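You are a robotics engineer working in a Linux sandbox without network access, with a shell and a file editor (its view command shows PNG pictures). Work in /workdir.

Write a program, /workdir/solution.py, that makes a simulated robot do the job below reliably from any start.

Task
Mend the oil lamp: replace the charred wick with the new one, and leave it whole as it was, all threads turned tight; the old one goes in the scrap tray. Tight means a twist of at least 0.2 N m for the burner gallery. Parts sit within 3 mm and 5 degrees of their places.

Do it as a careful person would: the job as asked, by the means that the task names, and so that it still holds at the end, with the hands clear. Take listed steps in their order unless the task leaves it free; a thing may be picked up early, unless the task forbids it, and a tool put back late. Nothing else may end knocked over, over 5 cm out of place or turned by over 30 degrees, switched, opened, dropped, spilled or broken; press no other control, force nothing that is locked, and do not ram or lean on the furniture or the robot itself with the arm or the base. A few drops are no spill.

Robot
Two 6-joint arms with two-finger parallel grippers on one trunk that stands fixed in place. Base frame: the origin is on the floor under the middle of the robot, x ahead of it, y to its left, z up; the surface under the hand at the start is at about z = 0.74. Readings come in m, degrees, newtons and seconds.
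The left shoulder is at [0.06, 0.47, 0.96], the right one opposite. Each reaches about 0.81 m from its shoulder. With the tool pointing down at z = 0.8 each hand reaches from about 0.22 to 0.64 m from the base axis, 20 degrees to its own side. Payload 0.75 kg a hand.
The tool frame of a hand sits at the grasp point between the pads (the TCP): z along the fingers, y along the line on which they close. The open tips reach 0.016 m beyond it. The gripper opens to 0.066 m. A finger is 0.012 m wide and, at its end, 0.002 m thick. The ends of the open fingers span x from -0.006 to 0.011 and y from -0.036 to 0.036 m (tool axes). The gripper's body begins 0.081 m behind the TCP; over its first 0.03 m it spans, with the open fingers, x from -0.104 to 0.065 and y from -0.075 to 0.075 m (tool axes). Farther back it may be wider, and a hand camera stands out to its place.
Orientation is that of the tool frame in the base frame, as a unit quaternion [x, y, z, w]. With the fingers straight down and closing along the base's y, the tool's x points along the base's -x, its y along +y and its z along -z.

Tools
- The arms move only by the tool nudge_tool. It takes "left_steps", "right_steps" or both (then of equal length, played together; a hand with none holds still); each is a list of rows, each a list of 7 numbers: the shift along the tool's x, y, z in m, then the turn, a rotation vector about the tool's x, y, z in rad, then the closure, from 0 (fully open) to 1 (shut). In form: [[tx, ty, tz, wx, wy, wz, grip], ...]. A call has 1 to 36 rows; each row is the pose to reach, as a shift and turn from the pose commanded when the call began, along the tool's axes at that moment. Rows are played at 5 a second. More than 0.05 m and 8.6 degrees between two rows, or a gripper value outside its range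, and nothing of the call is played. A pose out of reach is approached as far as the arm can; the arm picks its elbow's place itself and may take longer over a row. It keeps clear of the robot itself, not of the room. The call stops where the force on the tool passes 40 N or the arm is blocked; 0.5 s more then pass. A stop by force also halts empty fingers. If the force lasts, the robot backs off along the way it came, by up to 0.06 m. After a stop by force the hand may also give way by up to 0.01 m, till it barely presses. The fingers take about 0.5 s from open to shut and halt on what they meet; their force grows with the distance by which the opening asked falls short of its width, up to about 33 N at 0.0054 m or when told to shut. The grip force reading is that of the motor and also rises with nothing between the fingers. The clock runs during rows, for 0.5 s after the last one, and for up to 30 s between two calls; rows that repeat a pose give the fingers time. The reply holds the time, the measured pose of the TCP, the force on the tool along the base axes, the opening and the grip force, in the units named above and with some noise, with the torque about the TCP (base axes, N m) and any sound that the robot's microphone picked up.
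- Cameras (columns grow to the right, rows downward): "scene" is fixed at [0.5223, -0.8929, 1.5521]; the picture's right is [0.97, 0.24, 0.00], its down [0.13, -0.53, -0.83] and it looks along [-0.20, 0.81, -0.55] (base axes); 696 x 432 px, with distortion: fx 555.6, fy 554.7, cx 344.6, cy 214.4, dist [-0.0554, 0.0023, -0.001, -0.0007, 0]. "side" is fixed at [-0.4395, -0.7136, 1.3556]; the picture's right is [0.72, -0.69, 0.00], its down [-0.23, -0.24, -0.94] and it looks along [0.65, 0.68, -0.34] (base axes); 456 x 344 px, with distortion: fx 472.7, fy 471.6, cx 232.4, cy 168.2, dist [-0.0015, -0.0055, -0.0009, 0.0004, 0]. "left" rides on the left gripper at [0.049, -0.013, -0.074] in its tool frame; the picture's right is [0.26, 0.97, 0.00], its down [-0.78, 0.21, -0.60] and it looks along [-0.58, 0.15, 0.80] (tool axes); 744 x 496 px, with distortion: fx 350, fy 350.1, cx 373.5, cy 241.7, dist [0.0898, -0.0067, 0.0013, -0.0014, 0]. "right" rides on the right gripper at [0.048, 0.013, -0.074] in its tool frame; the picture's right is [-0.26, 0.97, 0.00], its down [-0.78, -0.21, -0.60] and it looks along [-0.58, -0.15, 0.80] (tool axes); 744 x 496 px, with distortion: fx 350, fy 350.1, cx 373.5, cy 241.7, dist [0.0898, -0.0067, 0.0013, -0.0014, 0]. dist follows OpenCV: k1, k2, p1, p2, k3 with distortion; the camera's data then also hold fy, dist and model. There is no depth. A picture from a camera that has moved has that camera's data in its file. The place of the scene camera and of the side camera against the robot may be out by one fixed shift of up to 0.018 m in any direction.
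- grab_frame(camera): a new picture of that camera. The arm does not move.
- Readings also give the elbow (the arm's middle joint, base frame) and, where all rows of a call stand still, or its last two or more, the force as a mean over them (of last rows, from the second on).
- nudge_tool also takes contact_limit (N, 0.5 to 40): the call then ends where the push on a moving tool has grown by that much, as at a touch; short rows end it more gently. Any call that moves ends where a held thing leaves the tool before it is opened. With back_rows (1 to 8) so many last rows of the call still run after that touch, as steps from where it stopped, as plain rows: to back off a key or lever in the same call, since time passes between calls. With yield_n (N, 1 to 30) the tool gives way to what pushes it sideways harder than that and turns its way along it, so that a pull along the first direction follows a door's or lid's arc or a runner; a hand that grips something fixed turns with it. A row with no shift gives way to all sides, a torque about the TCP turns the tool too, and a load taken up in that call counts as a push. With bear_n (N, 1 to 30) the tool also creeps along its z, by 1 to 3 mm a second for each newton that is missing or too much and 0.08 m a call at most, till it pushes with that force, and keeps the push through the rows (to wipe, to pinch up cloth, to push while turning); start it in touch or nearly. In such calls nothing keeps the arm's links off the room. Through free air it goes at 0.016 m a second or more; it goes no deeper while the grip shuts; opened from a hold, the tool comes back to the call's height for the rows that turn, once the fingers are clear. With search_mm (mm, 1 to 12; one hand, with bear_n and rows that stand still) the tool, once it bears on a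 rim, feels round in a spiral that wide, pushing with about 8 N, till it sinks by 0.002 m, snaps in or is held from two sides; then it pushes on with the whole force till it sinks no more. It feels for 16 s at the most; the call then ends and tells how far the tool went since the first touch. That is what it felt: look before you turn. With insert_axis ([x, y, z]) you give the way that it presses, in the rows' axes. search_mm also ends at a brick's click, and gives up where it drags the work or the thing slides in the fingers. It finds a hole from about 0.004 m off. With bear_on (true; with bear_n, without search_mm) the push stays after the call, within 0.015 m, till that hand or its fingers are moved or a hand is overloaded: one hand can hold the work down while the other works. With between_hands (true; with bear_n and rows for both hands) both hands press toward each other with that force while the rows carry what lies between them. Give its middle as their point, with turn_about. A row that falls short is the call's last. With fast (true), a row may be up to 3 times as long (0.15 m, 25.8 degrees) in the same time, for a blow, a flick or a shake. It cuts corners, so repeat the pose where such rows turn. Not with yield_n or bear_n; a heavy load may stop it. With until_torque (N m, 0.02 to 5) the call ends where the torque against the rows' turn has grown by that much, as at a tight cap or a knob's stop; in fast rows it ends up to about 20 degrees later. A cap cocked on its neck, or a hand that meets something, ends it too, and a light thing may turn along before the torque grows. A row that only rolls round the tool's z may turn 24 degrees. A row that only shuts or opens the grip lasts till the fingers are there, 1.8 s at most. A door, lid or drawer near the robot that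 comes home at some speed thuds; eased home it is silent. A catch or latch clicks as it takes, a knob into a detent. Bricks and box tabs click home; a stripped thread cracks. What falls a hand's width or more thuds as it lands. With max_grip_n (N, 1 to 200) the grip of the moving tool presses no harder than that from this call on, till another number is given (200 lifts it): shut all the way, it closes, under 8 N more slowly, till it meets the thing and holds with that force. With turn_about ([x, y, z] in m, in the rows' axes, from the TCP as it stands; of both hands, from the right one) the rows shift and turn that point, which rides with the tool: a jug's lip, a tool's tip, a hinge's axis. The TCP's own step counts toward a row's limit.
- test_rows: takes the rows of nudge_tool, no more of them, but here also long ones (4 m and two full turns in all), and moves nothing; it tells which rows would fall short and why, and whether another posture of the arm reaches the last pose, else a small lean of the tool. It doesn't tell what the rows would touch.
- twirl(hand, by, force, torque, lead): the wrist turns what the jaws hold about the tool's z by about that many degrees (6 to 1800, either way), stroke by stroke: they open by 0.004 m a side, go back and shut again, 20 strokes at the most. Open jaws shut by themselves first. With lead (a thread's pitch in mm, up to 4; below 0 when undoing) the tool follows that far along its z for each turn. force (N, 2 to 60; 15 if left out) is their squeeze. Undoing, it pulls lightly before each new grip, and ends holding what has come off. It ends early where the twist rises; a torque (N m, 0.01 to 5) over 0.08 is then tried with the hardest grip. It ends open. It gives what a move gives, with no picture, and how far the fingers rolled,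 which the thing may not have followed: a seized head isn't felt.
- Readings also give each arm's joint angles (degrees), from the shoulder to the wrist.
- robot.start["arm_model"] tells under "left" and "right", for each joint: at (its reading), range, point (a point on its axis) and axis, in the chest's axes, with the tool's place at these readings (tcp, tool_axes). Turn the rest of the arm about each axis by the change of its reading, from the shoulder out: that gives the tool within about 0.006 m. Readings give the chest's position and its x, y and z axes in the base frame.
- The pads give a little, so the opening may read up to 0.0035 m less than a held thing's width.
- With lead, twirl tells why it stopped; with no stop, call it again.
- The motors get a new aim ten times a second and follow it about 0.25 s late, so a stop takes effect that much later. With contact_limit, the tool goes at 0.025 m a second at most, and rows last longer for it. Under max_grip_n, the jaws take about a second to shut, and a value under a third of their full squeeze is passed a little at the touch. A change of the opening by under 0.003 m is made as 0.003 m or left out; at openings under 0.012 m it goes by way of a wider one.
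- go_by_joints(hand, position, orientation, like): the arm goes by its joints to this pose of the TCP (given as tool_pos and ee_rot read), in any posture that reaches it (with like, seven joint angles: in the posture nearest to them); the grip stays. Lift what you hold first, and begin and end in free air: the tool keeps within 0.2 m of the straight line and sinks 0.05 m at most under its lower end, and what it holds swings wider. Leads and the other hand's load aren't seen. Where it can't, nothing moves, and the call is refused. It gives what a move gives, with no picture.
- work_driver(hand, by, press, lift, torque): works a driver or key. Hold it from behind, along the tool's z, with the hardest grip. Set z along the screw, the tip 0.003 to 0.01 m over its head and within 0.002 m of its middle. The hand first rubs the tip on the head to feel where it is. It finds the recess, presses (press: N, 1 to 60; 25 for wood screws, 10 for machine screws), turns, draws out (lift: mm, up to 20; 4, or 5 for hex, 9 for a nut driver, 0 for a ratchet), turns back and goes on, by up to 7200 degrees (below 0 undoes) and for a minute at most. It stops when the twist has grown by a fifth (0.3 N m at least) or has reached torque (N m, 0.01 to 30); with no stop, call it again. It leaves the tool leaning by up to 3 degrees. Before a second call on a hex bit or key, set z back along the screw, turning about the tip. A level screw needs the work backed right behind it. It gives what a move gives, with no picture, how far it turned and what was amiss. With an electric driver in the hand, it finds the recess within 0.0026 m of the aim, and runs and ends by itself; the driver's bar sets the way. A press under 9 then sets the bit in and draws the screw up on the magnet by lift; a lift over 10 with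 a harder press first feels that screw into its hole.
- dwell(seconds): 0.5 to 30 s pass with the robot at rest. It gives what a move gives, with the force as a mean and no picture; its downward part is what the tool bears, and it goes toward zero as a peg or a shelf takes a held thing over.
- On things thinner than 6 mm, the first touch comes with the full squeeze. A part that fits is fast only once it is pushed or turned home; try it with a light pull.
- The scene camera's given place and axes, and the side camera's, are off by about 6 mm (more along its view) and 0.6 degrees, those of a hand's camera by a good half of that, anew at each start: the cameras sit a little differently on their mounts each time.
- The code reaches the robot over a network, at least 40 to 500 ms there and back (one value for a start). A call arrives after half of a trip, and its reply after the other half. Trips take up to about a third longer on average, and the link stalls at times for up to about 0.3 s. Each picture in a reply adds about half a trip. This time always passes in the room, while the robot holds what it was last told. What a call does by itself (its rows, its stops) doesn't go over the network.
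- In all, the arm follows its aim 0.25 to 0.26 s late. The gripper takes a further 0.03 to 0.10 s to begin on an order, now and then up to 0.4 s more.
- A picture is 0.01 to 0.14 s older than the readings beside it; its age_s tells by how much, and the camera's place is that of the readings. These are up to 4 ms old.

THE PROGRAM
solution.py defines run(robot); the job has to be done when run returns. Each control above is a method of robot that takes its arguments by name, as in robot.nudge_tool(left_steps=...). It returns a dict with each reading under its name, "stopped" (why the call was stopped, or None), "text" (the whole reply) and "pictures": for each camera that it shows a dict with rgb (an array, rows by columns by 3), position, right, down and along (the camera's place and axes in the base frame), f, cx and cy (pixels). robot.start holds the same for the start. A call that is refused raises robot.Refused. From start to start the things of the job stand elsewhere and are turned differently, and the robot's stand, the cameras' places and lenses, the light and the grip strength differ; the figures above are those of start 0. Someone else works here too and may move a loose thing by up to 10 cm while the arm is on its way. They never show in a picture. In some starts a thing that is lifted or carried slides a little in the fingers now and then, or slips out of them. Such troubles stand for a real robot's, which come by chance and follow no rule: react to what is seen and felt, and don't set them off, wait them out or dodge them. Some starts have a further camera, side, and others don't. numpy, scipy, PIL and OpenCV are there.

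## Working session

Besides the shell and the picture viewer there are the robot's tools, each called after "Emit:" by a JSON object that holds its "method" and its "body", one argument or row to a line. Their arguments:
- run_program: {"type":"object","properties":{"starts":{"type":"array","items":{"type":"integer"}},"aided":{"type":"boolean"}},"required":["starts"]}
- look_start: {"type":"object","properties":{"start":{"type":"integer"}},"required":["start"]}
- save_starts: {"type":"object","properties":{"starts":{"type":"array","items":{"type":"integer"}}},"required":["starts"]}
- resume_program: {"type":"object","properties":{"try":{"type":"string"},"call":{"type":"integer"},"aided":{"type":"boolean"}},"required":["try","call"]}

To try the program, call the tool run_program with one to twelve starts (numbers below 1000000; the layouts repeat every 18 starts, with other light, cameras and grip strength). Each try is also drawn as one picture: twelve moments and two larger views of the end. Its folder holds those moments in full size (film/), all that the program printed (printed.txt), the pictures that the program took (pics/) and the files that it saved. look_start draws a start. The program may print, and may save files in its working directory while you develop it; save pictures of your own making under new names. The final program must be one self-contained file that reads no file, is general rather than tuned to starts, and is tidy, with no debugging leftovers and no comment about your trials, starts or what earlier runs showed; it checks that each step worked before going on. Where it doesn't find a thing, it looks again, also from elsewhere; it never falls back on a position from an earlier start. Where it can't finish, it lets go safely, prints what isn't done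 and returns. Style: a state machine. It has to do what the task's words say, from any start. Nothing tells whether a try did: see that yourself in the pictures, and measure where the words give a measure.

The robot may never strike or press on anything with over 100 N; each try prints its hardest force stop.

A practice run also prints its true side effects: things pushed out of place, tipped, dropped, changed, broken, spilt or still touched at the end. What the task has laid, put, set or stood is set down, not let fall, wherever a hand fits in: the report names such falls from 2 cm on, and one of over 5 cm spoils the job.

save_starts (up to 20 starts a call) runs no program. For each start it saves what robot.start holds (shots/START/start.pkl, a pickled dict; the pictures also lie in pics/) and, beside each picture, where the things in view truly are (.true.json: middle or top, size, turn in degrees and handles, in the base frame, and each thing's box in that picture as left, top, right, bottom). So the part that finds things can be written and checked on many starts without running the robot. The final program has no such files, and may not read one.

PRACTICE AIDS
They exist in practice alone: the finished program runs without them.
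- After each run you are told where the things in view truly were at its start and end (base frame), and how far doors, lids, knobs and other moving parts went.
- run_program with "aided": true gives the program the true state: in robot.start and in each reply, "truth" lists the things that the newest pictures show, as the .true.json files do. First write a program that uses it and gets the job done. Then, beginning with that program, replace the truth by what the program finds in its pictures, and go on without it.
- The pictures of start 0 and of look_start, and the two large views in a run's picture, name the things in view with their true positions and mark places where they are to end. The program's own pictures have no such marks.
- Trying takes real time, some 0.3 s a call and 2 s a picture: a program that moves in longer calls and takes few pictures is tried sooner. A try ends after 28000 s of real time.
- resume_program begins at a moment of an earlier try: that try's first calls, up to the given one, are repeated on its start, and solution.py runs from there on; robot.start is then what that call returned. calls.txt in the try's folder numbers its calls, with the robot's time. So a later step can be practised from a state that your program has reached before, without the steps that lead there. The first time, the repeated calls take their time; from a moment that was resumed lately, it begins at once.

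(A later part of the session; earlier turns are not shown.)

View /workdir/pics/m.jpg

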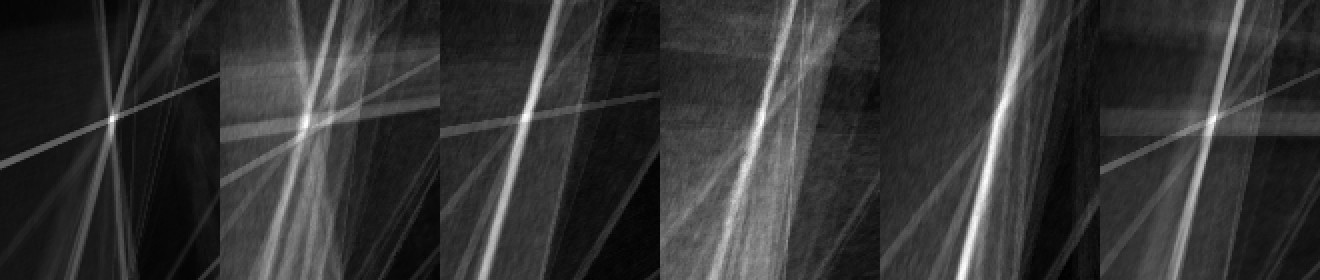

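```bash
cd /workdir && wc -l src/*.py && cat src/d_bench.py
```

```text
  282 src/a_geom.py
  366 src/b_vision.py
  285 src/c_arm.py
  417 src/d_bench.py
  558 src/e_job.py
 1908 total


# ---------------------------------------------------------------- the bench

class Thing:
    """Something on the bench. It rests on another thing or is held by a hand, and moves with that."""

    def __init__(self, name, shape=None, bulk=()):
        self.name, self.shape = name, shape
        self.bulk = np.array(bulk, float).reshape(-1, 2) * MM      # upright cylinders round it: radius, height
        self.on, self.offset = None, None

    @property
    def pose(self):
        return self.offset if self.on is None else self.on.pose @ self.offset

    @property
    def middle(self):
        return self.pose.apply(UP * self.bulk[:, 1].max() / 2)

    def put(self, on, pose):
        self.on, self.offset = on, on.pose.inv() @ pose


class Part(Thing):
    """A part of the lamp. Lengths are given in mm, angles in degrees.

    looks: a test of its colours; seat: the height of its foot in the lamp; entry: where its foot is when its narrowest fit begins;
    grip: the height over its foot at which the pads take it; width: the opening that they then read;
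    steady: the tilt from which it rocks back onto its foot; lamp_lean, mat_lean: how far the fingers
    may lean while they hold it upright in the lamp and on the mat."""
    PAD = np.array([2.0, 0, 8.0]) * MM      # the middle of the pads in the tool frame

    def __init__(self, name, shape, looks, seat, entry, grip, width, steady=32, lamp_lean=36, mat_lean=45):
        super().__init__(name, shape, [shape.radius / MM, shape.height / MM])
        self.looks = looks
        self.seat, self.entry, self.grip, self.width = seat * MM, entry * MM, grip * MM, width * MM
        self.steady, self.lamp_lean, self.mat_lean = steady * DEG, lamp_lean * DEG, mat_lean * DEG
        self.hull = np.vstack([circle_edges(shape.radius, z, 10 * MM).at for z in np.linspace(0, shape.height, 3)])

    @property
    def top(self):
        return self.pose.p[2] + self.shape.foot_height(np.pi - self.pose.tilt)

    @property
    def falls(self):
        """The tilts at which it may come to rest when it falls over; the chimney may lean on something."""
        if self.shape is CHIMNEY:
            return np.array([55, 75, 95, 105]) * DEG
        return [np.pi] if self.shape is GALLERY else [self.shape.lying, np.pi]

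    def held(self, lean):
        """Its pose in the tool frame when the fingers lean by that much against its axis.

        Upside down it is taken by its foot. The gallery's axis has to be the wrist's."""
        axes, grip = tool_down(0, lean), self.grip if abs(lean) < 120 * DEG else 4 * MM
        return Pose(UP * grip - axes @ (self.PAD * [self.shape is not GALLERY, 1, 1]), axes).inv()

    @staticmethod
    def lean(held):
        return np.arctan2(held.R[2, 0], -held.R[2, 2])

    def opening(self, held):
        """How wide the fingers open to take it so. From the side they have to pass its flange."""
        if abs(self.lean(held)) < 40 * DEG:
            return min(self.width + 18 * MM, Hand.OPENING)
        return min(self.width + 12 * MM if self.shape is CHIMNEY else 2 * self.shape.radius + 10 * MM, Hand.OPENING)

    def landing(self, held):
        """The tilt at which it is let go when so held: near enough to upright if that can be, else on its side."""
        left = max(abs(self.lean(held)) - self.mat_lean, 0)
        return np.sign(self.lean(held)) * (left if left < self.steady else max(left, self.shape.lying))


class Bench:
    """What is known of the board and the things on it, and one Kalman filter for the places of the mat and
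    the lamp (its first five states) and the errors of both arms."""
    GOOD_FIT = 0.45                         # the share of its edges that shows a part where it should be,
    FAIR_FIT = 0.52                         # one that was just found, or the faint chimney aslant,
    CLEAR_FIT = 0.62                        # and any other that is found anywhere
    TURNS = np.array([0, 15, -15, 30, -30, 45, -45, 60, -60, 75, -75, 90, -90, 110, -110]) * DEG

    def __init__(self, hands):
        self.hands = hands
        self.mat = Thing("mat")
        self.lamp = Thing("lamp", LAMP, [(57, 64), (52, 82), (23, 95), (11, 128)])
        self.tray = Thing("scrap tray", bulk=[(62, 18)])
        self.old_wick = Part("charred wick", WICK, sooty, seat=92, entry=128, grip=25, width=27.4)
        self.new_wick = Part("new wick", WICK, pale, seat=92, entry=128, grip=25, width=27.4)
        self.tube = Part("wick tube", TUBE, grey, seat=95, entry=132, grip=18, width=33.4)
        self.spreader = Part("flame spreader", SPREADER, brassy, seat=114, entry=128, grip=29, width=30.3, steady=6)
        self.gallery = Part("burner gallery", GALLERY, brassy, seat=87, entry=113, grip=12, width=55.5, lamp_lean=0)
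        self.chimney = Part("chimney", CHIMNEY, glassy, seat=104, entry=120, grip=110, width=38, steady=6, mat_lean=62)
        self.burner = [self.tube, self.spreader, self.gallery, self.chimney]
        self.parts = [self.old_wick, self.new_wick] + self.burner
        for part in [self.old_wick] + self.burner:
            part.on, part.offset = self.lamp, Pose(UP * part.seat)
        self.state = np.zeros(5 + 18 * len(hands))
        self.cov = np.diag(np.r_[0.03, 0.15, 3 * DEG, 0.03, 0.03, np.tile(Hand.ERROR_SPREAD, len(hands))] ** 2)

    def known(self, without=()):
        return [thing for thing in [self.lamp, self.tray] + self.parts if thing.offset is not None
                and thing not in without]

    def stack(self):
        """The parts that sit in the lamp, from the bottom up."""
        return [part for part in self.parts if part.on is self.lamp]

    def in_the_way(self, part):
        """The parts that have to come out of the lamp before this one can go in or come out."""
        return [other for other in self.stack() if other is not part
                and (other.shape is part.shape or self.parts.index(other) > self.parts.index(part))]

    def at_lamp(self, place):
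        return apart(place, self.lamp.pose.p) < 30 * MM

    def seated(self, part):
        """Whether the part sits upright in its place in the lamp, or the gallery anywhere on its thread."""
        height = part.pose.p[2] - MAT_Z - part.seat
        return (apart(part.pose.p, self.lamp.pose.p) < 5 * MM and part.pose.upright
                and height < 3 * MM + THREAD_LENGTH * (part is self.gallery))

    def load(self, hand):
        return next((part for part in self.parts if part.on is hand), None)

    # ----- seeing

    def hidden_by(self, things):
        """A test for which points these things hide from an eye."""
        solids = [(thing.shape, thing.pose.inv()) for thing in things if thing.shape]

        def hidden(points, eye):
            return np.any([np.zeros(len(points), bool)]
                          + [shape.hides(into.apply(points), into.apply(eye)) for shape, into in solids], 0)
        return hidden

    def adopt(self, state):
        self.state = state.copy()
        self.mat.offset = Pose(np.r_[state[:2], MAT_Z], rot(UP * state[2]))
        self.lamp.offset = Pose(np.r_[state[3:5], MAT_Z])
        for hand, error in zip(self.hands, self.state[5:].reshape(-1, 18)):
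            hand.error = error

    def centre_mat(self, pictures):
        """Place the mat along its length by its colour, since a single picture may show neither of its ends."""
        mat = find_mat(pictures)
        if mat and abs(mat.p[1] - self.state[1]) > 15 * MM:
            self.adopt(np.r_[self.state[0], mat.p[1], self.state[2:]])

    def doubt_lamp(self, spread):
        self.cov[[3, 4], [3, 4]] += spread ** 2

    def calibrate(self, hand, pictures, rough=False, prior=None):
        """Correct the filter by the edges of the mat and the lamp in these pictures, all at once.

        Tells whether the edges are where they should be; if not, nothing changes."""
        before, size = (self.state, hand.local), len(self.state)
        mean, cov = prior or (self.state, self.cov)
        own, extra = 5 + 18 * self.hands.index(hand) + np.arange(18), 6 * len(pictures)
        prior_info = block_diag(np.linalg.inv(cov), np.diag(np.tile(Hand.LOCAL_SPREAD, len(pictures)) ** -2.0))
        change, maps = np.r_[self.state - mean, np.zeros(extra)], np.zeros((len(pictures), 11, size + extra))
        maps[:, 6:, :5] = np.eye(5)
        for k, picture in enumerate(pictures):
            maps[k][:6, np.r_[own, size + 6 * k + np.arange(6)]] = hand.camera_jacobian(picture.q)
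        coarse = list(np.repeat([40, 28, 20, 14, 10, 7, 5], 2)) if rough else []
        for stage, spread in enumerate(coarse + [7, 4, 2, 1, 1]):
            matches, wide = [], stage < len(coarse)
            for picture, hand.local, into in zip(pictures, change[size:].reshape(-1, 6), maps):
                hand.place(picture)
                jacobian, *rest = match_site(picture, self.mat.pose, self.lamp.pose,
                                             self.hidden_by(self.known([self.lamp])), spread, wide)
                matches.append((jacobian @ into, *rest))
            jacobian, offset, weight, is_mat = map(np.concatenate, zip(*matches))
            step, info = robust_step(jacobian, offset, weight, change, prior_info, spread * (1 if wide else 0.5))
            change = change + step
            self.adopt(mean + change[:size])
        agree = (weight > 0) & (abs(offset) < 1)
        agreed = (all(np.sum(agree & kind) >= 0.3 * np.sum(kind) - 12 for kind in (is_mat, ~is_mat))
                  and change @ prior_info @ change < 100 + extra * 3)
        if agreed:
            self.cov, hand.local = np.linalg.inv(info)[:size, :size], change[-6:]
            self.cov[own, own] += Hand.ERROR_DRIFT ** 2
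        else:
            self.adopt(before[0])
            hand.local = before[1]
        hand.place(pictures[-1])
        return agreed

    def look(self, hand):
        """Take a picture and find the hand's true pose by it. A lamp that has been moved is found again."""
        picture = hand.snapshot()
        if self.calibrate(hand, [picture]):
            return picture
        state, cov = self.state, self.cov.copy()
        for lamp in filter(None, [self.lamp.pose, find_lamp(picture, self.mat.pose)]):
            self.adopt(np.r_[state[:3], lamp.p[:2], state[5:]])
            self.doubt_lamp(20 * MM)
            if self.calibrate(hand, [picture], rough=True):
                break
            self.adopt(state)
            self.cov = cov.copy()
        return picture

    def fit(self, part, picture, guess, slack, tilt):
        return fit_part(picture, part.shape, guess, np.array(slack) * MM, tilt * DEG, self.hidden_by(self.known([part])))

    def measure(self, part, picture, slack, tilt=0.2, needed=GOOD_FIT):
        """Correct a part's pose by the picture; tells whether it is seen about where it should be."""
        pose, quality = self.fit(part, picture, part.pose, slack, tilt)
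        if quality >= needed:
            part.put(part.on, pose)
        return quality >= needed

    def check(self, part, picture):
        """Measure a part that is about to be taken, wherever the picture shows it; tells whether it does."""
        if not part.pose.upright:
            return self.measure(part, picture, (3, 3, 2), 2) or self.spot(part, picture)
        if part.on is self.lamp:
            return self.measure(part, picture, (1, 1, 0.5))
        return self.measure(part, picture, (3, 3, 0.3)) or self.spot(part, picture)

    def measure_held(self, part, picture):
        """Correct a held part's pose by the picture. It has mostly kept its place, but may have slid or swung."""
        pose, quality = self.fit(part, picture, part.pose, (0.7, 0.7, 1.5), 0.5)
        fits = [(pose, quality + 0.05), self.fit(part, picture, part.pose, (2, 2, 3), 2)]
        if max(quality for _, quality in fits) < 0.62:
            pads, across = part.on.pose.apply(Part.PAD), part.on.pose.R[:, 1]
            fits += [self.fit(part, picture, part.pose.turned_about(pads, across * swing * DEG), (3, 3, 5), 2.5)
                     for swing in (0, -3, 3, -7, 7, -12, 12, -18, 18)]
            fits += [self.fit(part, picture, part.pose.raised(-slide * MM), (2, 2, 4), 2) for slide in (10, 18, 26)]
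        pose, quality = max(fits, key=lambda fit: fit[1])
        if quality >= self.GOOD_FIT:
            part.put(part.on, pose)
        return quality >= self.GOOD_FIT

    def spot(self, thing, picture):
        """Look for the tray or a part, anywhere and in any pose; tells whether it is found."""
        pose = find_tray(picture) if thing is self.tray else self.locate(thing, picture)
        if pose:
            thing.put(self.lamp if self.at_lamp(pose.p) else self.mat, pose)
            if thing is self.old_wick and apart(thing.middle, self.tray.pose.p) < 35 * MM:
                thing.put(self.tray, pose)
        return pose is not None

    def locate(self, part, picture):
        """The pose in which the picture clearly shows the part, or None."""
        best = None, 0.0
        for guesses, slack, tilt in self.guesses(part, picture):
            fits = [self.fit(part, picture, guess, slack, tilt) for guess in guesses]
            fits.sort(key=lambda fit: -fit[1])
            fits += [self.fit(part, picture, pose, slack / 2, tilt / 2) for pose, _ in fits[:4]]
            for pose, quality in fits:
                needed = self.FAIR_FIT if part is self.chimney and not pose.upright else self.CLEAR_FIT
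                if quality > max(needed, best[1]) and self.plausible(part, pose, picture):
                    best = pose, quality
            if best[1] > 0.8:
                break
        return best[0]

    def guesses(self, part, picture):
        """Poses to try, with how far off they may be: standing on the board, caught in the lamp, fallen over."""
        shape, lamp = part.shape, self.lamp.pose.p
        places = self.mat.pose.apply(lattice(np.arange(-0.175, 0.18, 0.05), np.arange(-0.425, 0.43, 0.05), [0]))
        places[:, 2] = self.floor(places, 8 * MM)
        places, slack = places[picture.overlooks(places + UP * 15 * MM)], 1.5 + shape.height / MM / 50

        def best(tilts, count):
            poses = likely_poses(picture, shape, places, 25 * MM, tilts)
            return islice((pose for pose in poses if self.plausible(part, pose, picture)), count)

        yield best([0.0], 4), slack * np.array([1, 1, 0.15]), 0.2
        if picture.overlooks(lamp + UP * part.seat) and not self.in_the_way(part):
            yield [Pose(lamp + UP * height) for height in (part.seat, part.entry)], np.array([1.5, 1.5, 2]), 0.5
            if part is not self.gallery:    # which fits the tube too closely to hang aslant on it
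                yield [Pose(lamp + UP * (part.entry - 5 * MM), tilted(heading, tilt)) for heading, tilt
                       in lattice(np.arange(0, 360, 30), [11, 22, 33]) * DEG], np.array([6, 6, 4]), 3
        yield best(part.falls, 24), slack * np.array([1, 1, 1.4 if shape is CHIMNEY else 0.5]), 4

    def plausible(self, part, pose, picture):
        """Whether the part in this pose would be mostly in view, have its colours, and not be inside another thing."""
        points = part.shape.edges(pose.inv().apply(picture.pose.p), 3 * MM).placed(pose).at
        shown = picture.shows(points)
        if shown.mean() < 0.6:
            return False
        uv, middle = picture.project(points[shown]), pose.apply(UP * part.shape.height / 2)
        inner = uv.mean(0) + (uv - uv.mean(0)) * np.resize([0.9, 0.75, 0.5, 0.85, 0.65], (len(uv), 1))
        if not (part is self.chimney and pose.tilt < 35 * DEG or part.looks(sample(picture.rgb, inner))):
            return False
        if self.at_lamp(pose.p):
            return pose.p[2] > MAT_Z + (part.seat - 4 * MM if pose.upright else part.entry - 12 * MM)
        others = self.known([part, self.tray])
        return (all(apart(middle, other.middle) > other.shape.radius + 0.4 * part.shape.radius for other in others)
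                and self.hidden_by(others)(points, picture.pose.p).mean() < 0.3)

    def tray_surrounds(self, foot, picture):
        """Whether the picture shows the tray's red floor all round this place, as far as it shows it."""
        points = foot + circle_edges(30 * MM, 0, 3 * MM).at
        points = points[picture.shows(points) & ~self.hidden_by(self.known())(points, picture.pose.p)]
        return np.sum(~like_tray(sample(picture.rgb, picture.project(points)))) <= 0.2 * len(points)

    def wick_in_tube(self, picture, height):
        """Whether the charred wick blackens the bore of the held tube at this height."""
        tube = self.tube.pose
        facing = bearing(tube.inv().apply(picture.pose.p)) + np.linspace(-0.6, 0.6, 9)
        wall, bore = (np.median(sample(picture.rgb, picture.project(tube.apply(swept(spot, facing)))))
                      for spot in ([17 * MM, 15 * MM], [-15.3 * MM, height]))
        return bore < 0.22 * wall

    # ----- keeping clear

    def clearance(self, poses, gap, load=None, without=(), tips=1.5 * MM):
        """The least room that the gripper, and the part that it holds, has at these poses of the tool.

        It has none if it is too near the floor; tips is the least height of the fingertips over that."""
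        hull = gripper_hull(gap)
        over_floor = np.where(hull[:, 2] > -30 * MM, tips, 9 * MM)
        if load:
            hull, over_floor = np.vstack([hull, load.offset.apply(load.hull)]), np.r_[over_floor, [9 * MM] * len(load.hull)]
        points = np.array([pose.apply(hull) for pose in poses])
        return 0.0 if np.any(points[..., 2] - self.floor(points, 15 * MM) < over_floor) else self.room(points, without)

    def room(self, points, without):
        """How near these points come to the leaflet, the robot's stand, and the things that no hand holds."""
        height = points[..., 2] - MAT_Z
        behind_board = MAT_HALF[0] + 25 * MM + 0.35 * height - self.mat.pose.inv().apply(points)[..., 0]
        room = [np.maximum(behind_board, height - BACKDROP_HEIGHT), np.max(points[..., ::2] - STAND_CORNER, -1)]
        for thing in self.known(without):
            if thing.on not in self.hands:
                own, lost = thing.pose.inv().apply(points), thing.on is None and thing in self.parts
                room += [np.maximum(apart(own, 0) - radius - 60 * MM * lost, abs(own[..., 2] - top / 2) - top / 2)
                         for radius, top in thing.bulk]
        return np.min(room)

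    def floor(self, places, margin):
        """The height of the board at places that are within the margin of its mat, else that of the table."""
        return np.where(on_mat(self.mat.pose, places, -margin), MAT_Z, TABLE_Z)

    def rise(self, part, foot):
        """How far a part has to go straight up from this place before it can be carried."""
        if not self.at_lamp(foot):
            return 60 * MM
        top = max([MAT_Z + LAMP.height] + [other.top for other in self.stack() if other is not part])
        return max(top - foot[2], 0) + 15 * MM

    def stance(self, hand, part, held, poses, strained, tips):
        """The best pose of the tool that has the part, so held, in one of these poses; or None.

        A strained one may have less room round it and the arm nearer to full stretch."""
        least, bend = (3 * MM, 24 * DEG) if strained else (6 * MM, 40 * DEG)
        foot, options = poses[0].p, []
        without = [part] + [thing for thing in self.known() if apart(foot, thing.pose.p) < 30 * MM]
        for pose in poses:
            tool, turn = pose @ held.inv(), abs(wrapped(pose.heading - hand.azimuth(foot)))
            room = self.clearance([tool], part.opening(held), without=without, tips=tips)
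            if room > least and turn < 140 * DEG:
                options.append((min(room, 22 * MM) - turn * 8 * MM, tool))
        return next((tool for _, tool in sorted(options, key=lambda option: -option[0]) if hand.reaches(tool, bend)
                     and hand.reaches(tool.raised(self.rise(part, foot)), bend - 6 * DEG)), None)

    def to_take(self, hand, part, pose, lean, strained=False):
        """The stance that takes the part from this pose. Across a tilted one the fingers close level, unless strained."""
        if np.sin(pose.tilt) < np.sin(5 * DEG):
            poses = [pose.facing(hand.azimuth(pose.p) + turn) for turn in self.TURNS]
        else:
            poses = [pose.facing(bearing(pose.R[:, 2]) + turn) @ Pose(R=rot(UP * spin * DEG))
                     for turn in (0, np.pi) for spin in ((0, 15, -15, 25, -25) if strained else (0,))]
        return self.stance(hand, part, part.held(lean), poses, strained, tips=1.5 * MM)

    def to_put(self, hand, part, held, place, strained=False):
        """The stance that puts the part, so held, down at this place."""
        poses = [part.shape.resting(place, heading, part.landing(held)) for heading in hand.azimuth(place) + self.TURNS]
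        return self.stance(hand, part, held, poses, strained, tips=-5 * MM)

    def to_push(self, hand, part, step):
        """The pose from which the shut fingers push the part along the mat by this step, or None."""
        hull, way = part.pose.apply(part.hull), unit(step)
        rooms = [self.room(hull + share * step, [part]) for share in (0, 0.25, 0.5, 1)]
        if (min(rooms) < min(rooms[0], 0) - MM or not on_mat(self.mat.pose, part.middle + np.outer([0, 1], step)).all()
                or part is self.chimney and part.pose.upright):
            return None
        along = abs(way @ part.pose.R[:, 2])
        reach = min(part.shape.height / 2 / (along + 1e-3), part.shape.radius / np.sqrt(1.001 - along ** 2))
        behind = np.r_[(part.middle - way * reach)[:2], MAT_Z + 6 * MM]
        for lean, turn in lattice(np.array([0, 20, 36]) * DEG, self.TURNS):
            axes = tool_down(hand.azimuth(behind) + turn, lean)
            starts = (Pose(behind - way * back * MM - axes @ FINGERTIP, axes) for back in (10, 18, 26))
            start = next((pose for pose in starts if self.clearance([pose], 0) > 4 * MM), None)
            stroke = start and [start.raised(40 * MM), start, start.shifted(step / 2), start.shifted(step)]
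            if stroke and self.clearance(stroke, 0, without=[part]) > 4 * MM and all(map(hand.reaches, stroke)):
                return start
        return None

    def route(self, hand, goal):
        """Waypoints that take the hand up, across and down to the goal, no higher than is safe; or None.

        Where it cannot go straight across, it goes by way of a place above the board."""
        gap, load = hand.gap, self.load(hand)

        def free(pose):
            return self.clearance([pose], gap, load) > 10 * MM and hand.reaches(pose, 15 * DEG)

        def open_between(a, b):
            way = [a.plus(b.minus(a) * share) for share in np.linspace(0, 1, 21)]
            return all(self.clearance(some, gap, load) > 14 * MM for some in (way[3:-1:4], way[2:-2])) and hand.passes(way)

        ups, overs = (list(filter(free, map(end.raised, np.arange(0, 0.27, 0.015)))) for end in (hand.pose, goal))
        for up, over in sorted(((a, b) for a in ups for b in overs), key=lambda ab: ab[0].p[2] + ab[1].p[2]):
            if open_between(up, over):
                return [up, over, goal]
        places = self.mat.pose.apply(lattice([-0.12, -0.05, 0.02], np.arange(-0.2, 0.21, 0.1), [0.22, 0.3]))
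        for place in sorted(places, key=lambda p: np.linalg.norm(p - hand.pose.p) + np.linalg.norm(p - goal.p)):
            via = Pose(place, tool_down(hand.azimuth(place)))
            up = free(via) and next((pose for pose in ups[::2] if open_between(pose, via)), None)
            over = up and next((pose for pose in overs[::2] if open_between(via, pose)), None)
            if over:
                return [up, via, over, goal]
        return None
```

```bash
cd /workdir && cat src/e_job.py | head -420
```

```text
# ---------------------------------------------------------------- the job

class State(Enum):
    SURVEY = auto()
    CHOOSE = auto()
    SEARCH = auto()
    PUSH = auto()
    GRASP = auto()
    UNSCREW = auto()
    LOOSEN = auto()
    LIFT = auto()
    SET_DOWN = auto()
    INSERT = auto()
    TIGHTEN = auto()
    RECOVER = auto()
    FINISH = auto()


class Job:
    """The state machine. Each state is the method of that name, which returns the next state."""
    MOST_STEPS, MOST_REPEATS = 200, 4       # states in all; times that the same trouble may come
    MOST_PUSHES = 6
    LEANS = np.outer([0, 10, 20, 28, 36, 45, 53, 62, 75, 90, 104, 118, 135, 150], [1, -1]).ravel()[1:] * DEG
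    ROLL_LIMIT = 140 * DEG
    ELBOW_ROOM = 150 * MM                   # round a part, within which another one may be in the hand's way
    HOVER = 25 * MM                         # the height to which a part is carried before it is set down
    TIGHT = 0.36                            # N m as read at the wrist

    def __init__(self, robot):
        self.robot = robot
        self.hands = [Hand(robot, "left"), Hand(robot, "right")]
        self.bench = Bench(self.hands)
        self.hand, self.calibrated = self.hands[0], []
        self.part = self.origin = self.goal = None      # what is being moved, what it rested on, what it is to rest on
        self.due = None                                 # the part that this move is for
        self.lean, self.pushes = 0.0, 0
        self.threaded = self.tight = True
        self.troubles = Counter()

    def run(self):
        state = State.SURVEY
        for _ in range(self.MOST_STEPS):
            state = self.attempt(getattr(self, state.name.lower()))
            if state is State.FINISH:
                break
        self.finish()

    def attempt(self, step):
        """Carry out a step and give the next state; where it does not work, tell why."""
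        try:
            return step()
        except (Trouble, self.robot.Refused) as trouble:
            print("%s: %s" % (step.__name__, trouble))
            self.troubles[self.part, str(trouble)] += 1
            return State.RECOVER if self.troubles[self.part, str(trouble)] < self.MOST_REPEATS else State.FINISH

    # ----- getting about

    def travel(self, goal):
        way = self.bench.route(self.hand, goal)
        if way is None:
            raise Trouble("no clear way for the %s hand" % self.hand.name)
        self.hand.move(*way)

    def draw_up(self):
        """Go straight up until the hand, and what it holds, is clear of everything."""
        hand, bench = self.hand, self.bench
        poses = [hand.pose.raised(lift) for lift in np.arange(0.03, 0.2, 0.01)]
        poses = [pose for pose in poses if hand.reaches(pose, 15 * DEG)] or [hand.pose]
        hand.move(next((pose for pose in poses if bench.clearance([pose], hand.gap, bench.load(hand)) > 15 * MM),
                       poses[-1]), speed=0.04, learn=False)

    def aside(self, hand, forward=0.24, inward=0.05, heading=0.0):
        """A pose above everything on the bench, given from the hand's shoulder."""
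        side = -np.sign(hand.chain.shoulder[1])
        return Pose(hand.chain.shoulder * [1, 1, 0] + [forward, side * inward, MAT_Z + 0.32], tool_down(side * heading))

    def view(self, aim, turn, back, height, lean=0.0):
        """Go to face a place from that far back, or farther if need be; tells whether there is such a pose."""
        hand = self.hand
        heading = hand.azimuth(aim) + turn
        for extra in lattice(np.arange(0, 0.3, 0.05), [0, 0.06]):
            place = aim * [1, 1, 0] - (back + extra[0]) * ahead(heading - turn / 2) + UP * (MAT_Z + height + extra[1])
            pose = Pose(place, tool_down(heading, lean))
            if self.bench.clearance([pose], hand.gap, self.bench.load(hand)) > 25 * MM and hand.reaches(pose):
                way = self.bench.route(hand, pose)
                if way:
                    hand.move(*way)
                    return True
        return False

    def withdraw(self):
        self.travel(self.aside(self.hand))

    def use(self, hand):
        """Make this the working hand: the other one goes aside, and this one learns its errors."""
        if hand is not self.hand:
            self.withdraw()
            self.hand = hand
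        if hand not in self.calibrated:
            self.calibrate()
            self.calibrated.append(hand)

    def calibrate(self):
        """Look at the lamp from several sides, fitting all pictures so far after each one."""
        hand, bench = self.hand, self.bench
        pictures, prior = self.find_board()
        for turn, back, height, lean in ((-25, 0.15, 0.22, 0), (25, 0.14, 0.14, 12), (-50, 0.1, 0.2, 0), (0, 0.1, 0.3, 0)):
            if self.view(bench.lamp.pose.p, turn * DEG, back, height, lean * DEG):
                picture = hand.snapshot()
                if not self.calibrated:
                    bench.centre_mat(pictures + [picture])
                if bench.calibrate(hand, pictures + [picture], True, prior):
                    pictures.append(picture)
        if len(pictures) < 3:
            raise Trouble("the %s camera does not make out the lamp" % hand.name)

    def find_board(self):
        """Look from one side after another until the mat and the lamp are made out.

        Gives that picture in a list, and what the filter held before it."""
        hand, bench = self.hand, self.bench
        for forward, inward, heading in ((0.24, 0.17, 60), (0.22, 0.3, 35), (0.2, 0.1, 35), (0.22, 0.36, 75), (0.2, 0.25, 5)):
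            hand.move(self.aside(hand, forward, inward, heading * DEG))
            picture = hand.snapshot()
            if not self.calibrated:
                mat = find_mat([picture])
                lamp = mat and find_lamp(picture, mat)
                if not lamp:
                    continue
                bench.adopt(np.r_[mat.p[:2], 0, lamp.p[:2], bench.state[5:]])
            prior = bench.state, bench.cov
            if bench.calibrate(hand, [picture], rough=True):
                return [picture], prior
        raise Trouble("the lamp is not found")

    def find(self, thing):
        """Look for a thing where it last was, then all over the board, from one side after another."""
        bench = self.bench
        aims = list(bench.mat.pose.apply(lattice([0.04, -0.11], [-0.07, -0.21, 0.07, 0.21, -0.35, 0.35], [0])))
        if thing.offset:
            aims = [thing.pose.p] + sorted(aims, key=lambda aim: apart(aim, thing.pose.p))
        last, height = (thing.on, thing.offset), 0.29 if thing is bench.chimney else 0.21
        for turn in np.array([0, 40, -40]) * DEG:
            for aim in aims:
                if self.view(aim, turn, 0.3 * height, height) and bench.spot(thing, bench.look(self.hand)):
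                    if thing.pose.upright or self.confirm(thing, turn, height):
                        return
                    thing.on, thing.offset = last
        raise Trouble("the %s is not found" % thing.name)

    def confirm(self, part, turn, height):
        """Whether a part that was seen aslant from this side is seen so from another one, too."""
        for side in np.array([35, -35]) * DEG:
            if self.view(part.middle, turn + side, 0.25 * height, height):
                if self.bench.measure(part, self.bench.look(self.hand), (3, 3, 2), 2, needed=Bench.FAIR_FIT):
                    return True
        return False

    # ----- planning

    def end_of(self, part):
        """What the part is to rest on in the end, and where its foot then is."""
        if part is self.bench.old_wick:
            return self.bench.tray, self.bench.tray.pose.p + UP * TRAY_FLOOR
        return self.bench.lamp, self.bench.lamp.pose.p + UP * part.seat

    def missing(self):
        """The parts that are not yet as they should be, in the order in which they go to their ends."""
        bench = self.bench
        return [part for part in bench.parts if part.on is not self.end_of(part)[0]
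                or part.on is bench.lamp and not bench.seated(part) or part is bench.gallery and not self.tight]

    def way_to_carry(self, part, pose, to_end, strained=False):
        """The hand and the lean of its fingers that take the part from this pose, and to its end if asked; or None."""
        bench = self.bench
        most = part.lamp_lean if to_end or bench.at_lamp(pose.p) and pose.upright else max(pose.tilt + 25 * DEG, 45 * DEG)
        ways = [(hand, lean) for lean in self.LEANS if pose.tilt - 50 * DEG < abs(lean) < most + DEG for hand in self.hands]
        for hand, lean in sorted(ways, key=lambda way: abs(way[1]) + 25 * DEG * (way[0] is not self.hand)):
            if bench.to_take(hand, part, pose, lean, strained) and (
                    not to_end or bench.to_put(hand, part, part.held(lean), self.end_of(part)[1], strained)):
                return hand, lean
        return None

    def way_to_push(self, part):
        """The hand, its pose and its stroke that push the part to where it can be taken."""
        steps = [length * ahead(heading) for length in (0.05, 0.075, 0.1) for heading in np.arange(0, 360, 20) * DEG]
        if part.on is self.bench.mat and self.pushes <= self.MOST_PUSHES:
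            for hand in sorted(self.hands, key=lambda hand: hand is not self.hand):
                for step in steps:
                    start = self.bench.to_push(hand, part, step)
                    if start and self.way_to_carry(part, part.pose.shifted(0.8 * step), False, strained=True):
                        return hand, start, step
        raise Trouble("neither hand can take the " + part.name)

    def free_place(self):
        """A place on the mat for the held part: out of the way, and if possible one from which it can be taken on."""
        hand, bench, part = self.hand, self.bench, self.part
        places = bench.mat.pose.apply(lattice(*(np.arange(-half + 0.035, half - 0.035, 0.015) for half in MAT_HALF), [0]))
        lying = abs(part.landing(part.offset)) > part.steady
        reach = np.hypot(part.shape.radius, part.shape.height / 2) if lying else part.shape.radius
        if part is bench.old_wick:
            cost = np.max([apart(places, either.chain.shoulder) for either in self.hands], 0)
        else:
            wanted = [0.05, 0.11, 0] if part is bench.chimney and not lying else [-0.04, 0.17, 0]
            cost = apart(places, bench.lamp.pose.p + np.array(wanted) * [1, np.sign(hand.chain.shoulder[1]), 1])
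        for other in bench.known([part]):
            distance, tall = apart(places, other.pose.p), max(other.bulk[:, 1].max(), part.shape.height) > 60 * MM
            cost += 2 * np.maximum((120 if tall or other is bench.tray else 80) * MM - distance, 0)
            cost[distance < other.bulk[0, 0] + reach + 15 * MM] = np.inf
        if part is not self.due:
            cost[apart(places, self.due.middle) < self.ELBOW_ROOM + 15 * MM] = np.inf
        places = [places[i] for i in np.argsort(cost) if cost[i] < np.inf]
        for place in places[:200]:
            tool = bench.to_put(hand, part, part.offset, place)
            way = tool and self.way_to_carry(part, tool @ part.offset if lying else Pose(place), not lying)
            if way and abs(part.landing(part.held(way[1]))) < part.steady and bench.route(hand, tool.raised(self.HOVER)):
                return place
        for place in places:
            tool = bench.to_put(hand, part, part.offset, place, strained=True)
            if tool and bench.route(hand, tool.raised(self.HOVER)):
                return place
        raise Trouble("no place to put down the " + part.name)

    # ----- handling

    def holds(self):
        return self.hand.closure == 1 and self.hand.gap > 12 * MM

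    def carries(self):
        return self.holds() and self.part.on is self.hand and not self.bench.seated(self.part)

    def check_hold(self):
        """Make sure that the part is still in the fingers, and see how it sits there."""
        if not self.holds():
            raise Trouble("the %s has left the fingers" % self.part.name)
        picture = self.bench.look(self.hand)
        if not self.bench.measure_held(self.part, picture):
            print("the %s is hard to make out in the fingers" % self.part.name)
        return picture

    def take_hold(self):
        """Shut the fingers on the part, which they centre and square up between them."""
        hand, part = self.hand, self.part
        pose = part.pose
        hand.shut()
        widest = part.width if pose.upright else max(part.width, 2 * part.shape.radius)
        if not self.holds() or not part.width - 3.5 * MM < hand.gap < widest + 3.5 * MM:
            raise Trouble("the %s is not in the fingers" % part.name)
        held = hand.pose.inv() @ (Pose(pose.p) if pose.upright else pose)
        part.on, part.offset = hand, Pose(held.p * [1, 0, 1], rot([0, np.arctan2(held.R[0, 2], held.R[2, 2]), 0]))

    def above(self, tool):
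        """The tool's pose raised till the fingertips are clear of the part and of what it sits among."""
        among = self.bench.stack() if self.part.on is self.bench.lamp else [self.part]
        return tool.raised(max(part.top for part in among) + 30 * MM - tool.p[2])

    def release(self, on, pose):
        """Let go of the part, which is to have this pose, draw back and see that it has; gives the next state."""
        hand, part = self.hand, self.part
        hand.relax()
        hand.open(max(hand.gap + 14 * MM, part.opening(hand.pose.inv() @ pose) - 4 * MM))
        part.put(on, pose)
        hand.move(self.above(hand.pose), speed=0.05)
        hand.open()
        seen = self.bench.measure(part, self.bench.look(hand), (1.5, 1.5, 1.5 if on is self.bench.lamp else 0.3))
        return State.CHOOSE if seen else State.SEARCH

    def let_go(self):
        """Open the fingers and get them clear. What they carry is first lowered onto whatever is below it."""
        hand, bench, part = self.hand, self.bench, self.part
        if self.carries():
            hand.lower(hand.pose.raised(TABLE_Z - part.pose.p[2]), 5 * MM)
        if part.on is hand:
            below = bench.lamp.pose.raised(part.seat) if bench.at_lamp(part.pose.p) else Pose(np.r_[part.pose.p[:2], MAT_Z])
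            part.on, part.offset = None, below
        hand.relax()
        hand.open(max(hand.gap, part.width + 14 * MM))
        self.draw_up()
        hand.open()

    def regrip(self, roll, height):
        """Take the gallery, whose foot is at that height in the lamp, anew with the wrist at this roll."""
        hand, bench, part = self.hand, self.bench, self.part
        hand.relax()
        hand.open()
        part.on, part.offset = bench.lamp, Pose(UP * height)
        hand.twist(roll - hand.roll)
        bench.doubt_lamp(1.5 * MM)
        bench.look(hand)
        hand.settle(part.pose.facing(hand.pose.heading) @ part.held(0).inv(), within=0.7 * MM)
        self.take_hold()

    def press(self, force=7.0):
        """Bear down on the held part, so that the lamp does not turn with it."""
        self.hand.follow([self.hand.pose], push=force)

    def comes_up(self):
        """Whether the held part follows a short pull; if not, it is let down again."""
        hand = self.hand
        hand.relax()
        start = hand.pose
        for pull in (4 * MM, 7 * MM):
            hand.move(start.raised(pull), speed=0.02, learn=False)
            if hand.wrench[2] < -6.5:
                break
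            if hand.pose.p[2] - start.p[2] > 2.5 * MM:
                return True
        hand.move(start, speed=0.02, learn=False)
        self.bench.doubt_lamp(2 * MM)
        return False

    # ----- the states

    def survey(self):
        self.hands[1].move(self.aside(self.hands[1]))
        self.use(self.hands[0])
        picture = self.bench.look(self.hand)
        for thing in (self.bench.tray, self.bench.new_wick):
            if not self.bench.spot(thing, picture):
                self.find(thing)
        return State.CHOOSE

    def choose(self):
        """Decide from where the parts are which one to move next, where to, and with which hand.

        What has fallen over is stood up first; what sits in the lamp above the next part due is put aside,
        and so are its neighbours if they leave the hand no room."""
        bench, missing = self.bench, self.missing()
        if not missing:
            return State.FINISH
        fallen = [part for part in missing if part.on is bench.mat and not part.pose.upright]
        in_the_way = bench.in_the_way(missing[0])
        self.part = self.due = due = (fallen or in_the_way or missing[:1])[-1]
        ends = [False] if fallen or in_the_way else [True, False]
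        moves = [(due, to_end, strained) for strained in (False, True) for to_end in ends]
        for other in sorted(missing, key=lambda other: apart(other.middle, due.middle) - other.shape.height / 2):
            if other is not due and other.on is bench.mat and apart(other.middle, due.middle) < self.ELBOW_ROOM:
                moves += [(other, False, False), (other, False, True)]
        for part, to_end, strained in moves:
            way = self.way_to_carry(part, part.pose, to_end, strained)
            if way:
                self.use(way[0])
                self.part, self.goal, self.lean = part, self.end_of(part)[0] if to_end else bench.mat, way[1]
                return State.GRASP
        return State.PUSH

    def search(self):
        """Look for the part. Until it is found it rests on nothing, and the hand keeps clear of its last place."""
        self.part.on, self.part.offset = None, self.part.pose
        self.find(self.part)
        return State.CHOOSE

    def push(self):
        """Push a part that no hand can take along the mat, to where one can."""
        self.pushes += 1
        hand, start, step = self.way_to_push(self.part)
        self.use(hand)
        self.travel(self.above(start))
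        self.bench.look(hand)
        hand.shut()
        hand.settle(self.above(start), within=0.8 * MM)
        if not hand.lower(start, 15 * MM):
            hand.move(start.shifted(step), speed=0.025, learn=False)
        self.draw_up()
        hand.open()
        return State.SEARCH

    def grasp(self):
        hand, bench, part = self.hand, self.bench, self.part
        for approach in range(2):
            grasp = bench.to_take(hand, part, part.pose, self.lean) or bench.to_take(hand, part, part.pose, self.lean, True)
            if grasp is None:
                return State.CHOOSE
            if approach == 0:
                self.travel(self.above(grasp))
                before, picture = part.pose, bench.look(hand)
                if not bench.check(part, picture):
                    raise Trouble("the %s is not where it was" % part.name)
                if apart(before.p, part.pose.p) > 10 * MM or before.R[:, 2] @ part.pose.R[:, 2] < np.cos(10 * DEG):
                    return State.CHOOSE
        hand.open(part.opening(part.held(self.lean)))
        hand.move(self.above(grasp), speed=0.05)
        hand.settle(self.above(grasp), within=0.8 * MM)
        if hand.lower(grasp.raised(1 * MM), 15 * MM):
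            raise Trouble("the fingers met something beside the " + part.name)
        hand.settle(grasp, within=0.8 * MM, tries=2)
        self.origin, seated = part.on, bench.seated(part)
        self.take_hold()
        if part is bench.gallery and seated:
            return State.TIGHTEN if self.goal is bench.lamp else State.UNSCREW if self.threaded else State.LIFT
        return State.LOOSEN if part is bench.tube and seated and bench.old_wick.on is bench.lamp else State.LIFT

    def unscrew(self):
        hand, part = self.hand, self.part
        needed, turned = 2 * np.pi * THREAD_LENGTH / PITCH + 110 * DEG, 0.0
        self.tight = False
        for _ in range(8):
            self.press()
            if turned == 0:
                for step in (5 * DEG, 10 * DEG, 10 * DEG):
                    hand.twist(step)
                    turned += step
            stroke = min(self.ROLL_LIMIT - hand.roll, max(needed - turned, self.ROLL_LIMIT))
            hand.twist(stroke)
            turned += stroke
            if turned > needed - 10 * DEG and self.comes_up():
                self.threaded = False
                part.put(hand, self.bench.lamp.pose.raised(part.seat + THREAD_LENGTH + 4 * MM).facing(hand.pose.heading))
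                return State.LIFT
            self.regrip(-self.ROLL_LIMIT, part.seat + min(turned / (2 * np.pi) * PITCH, THREAD_LENGTH))
        raise Trouble("the gallery does not come off its thread")

    def loosen(self):
        """Draw the tube up a little. If the wick clings in it, circle so that the centre tube pushes it off."""
        hand, bench = self.hand, self.bench
        hand.relax()
        start = hand.pose
```

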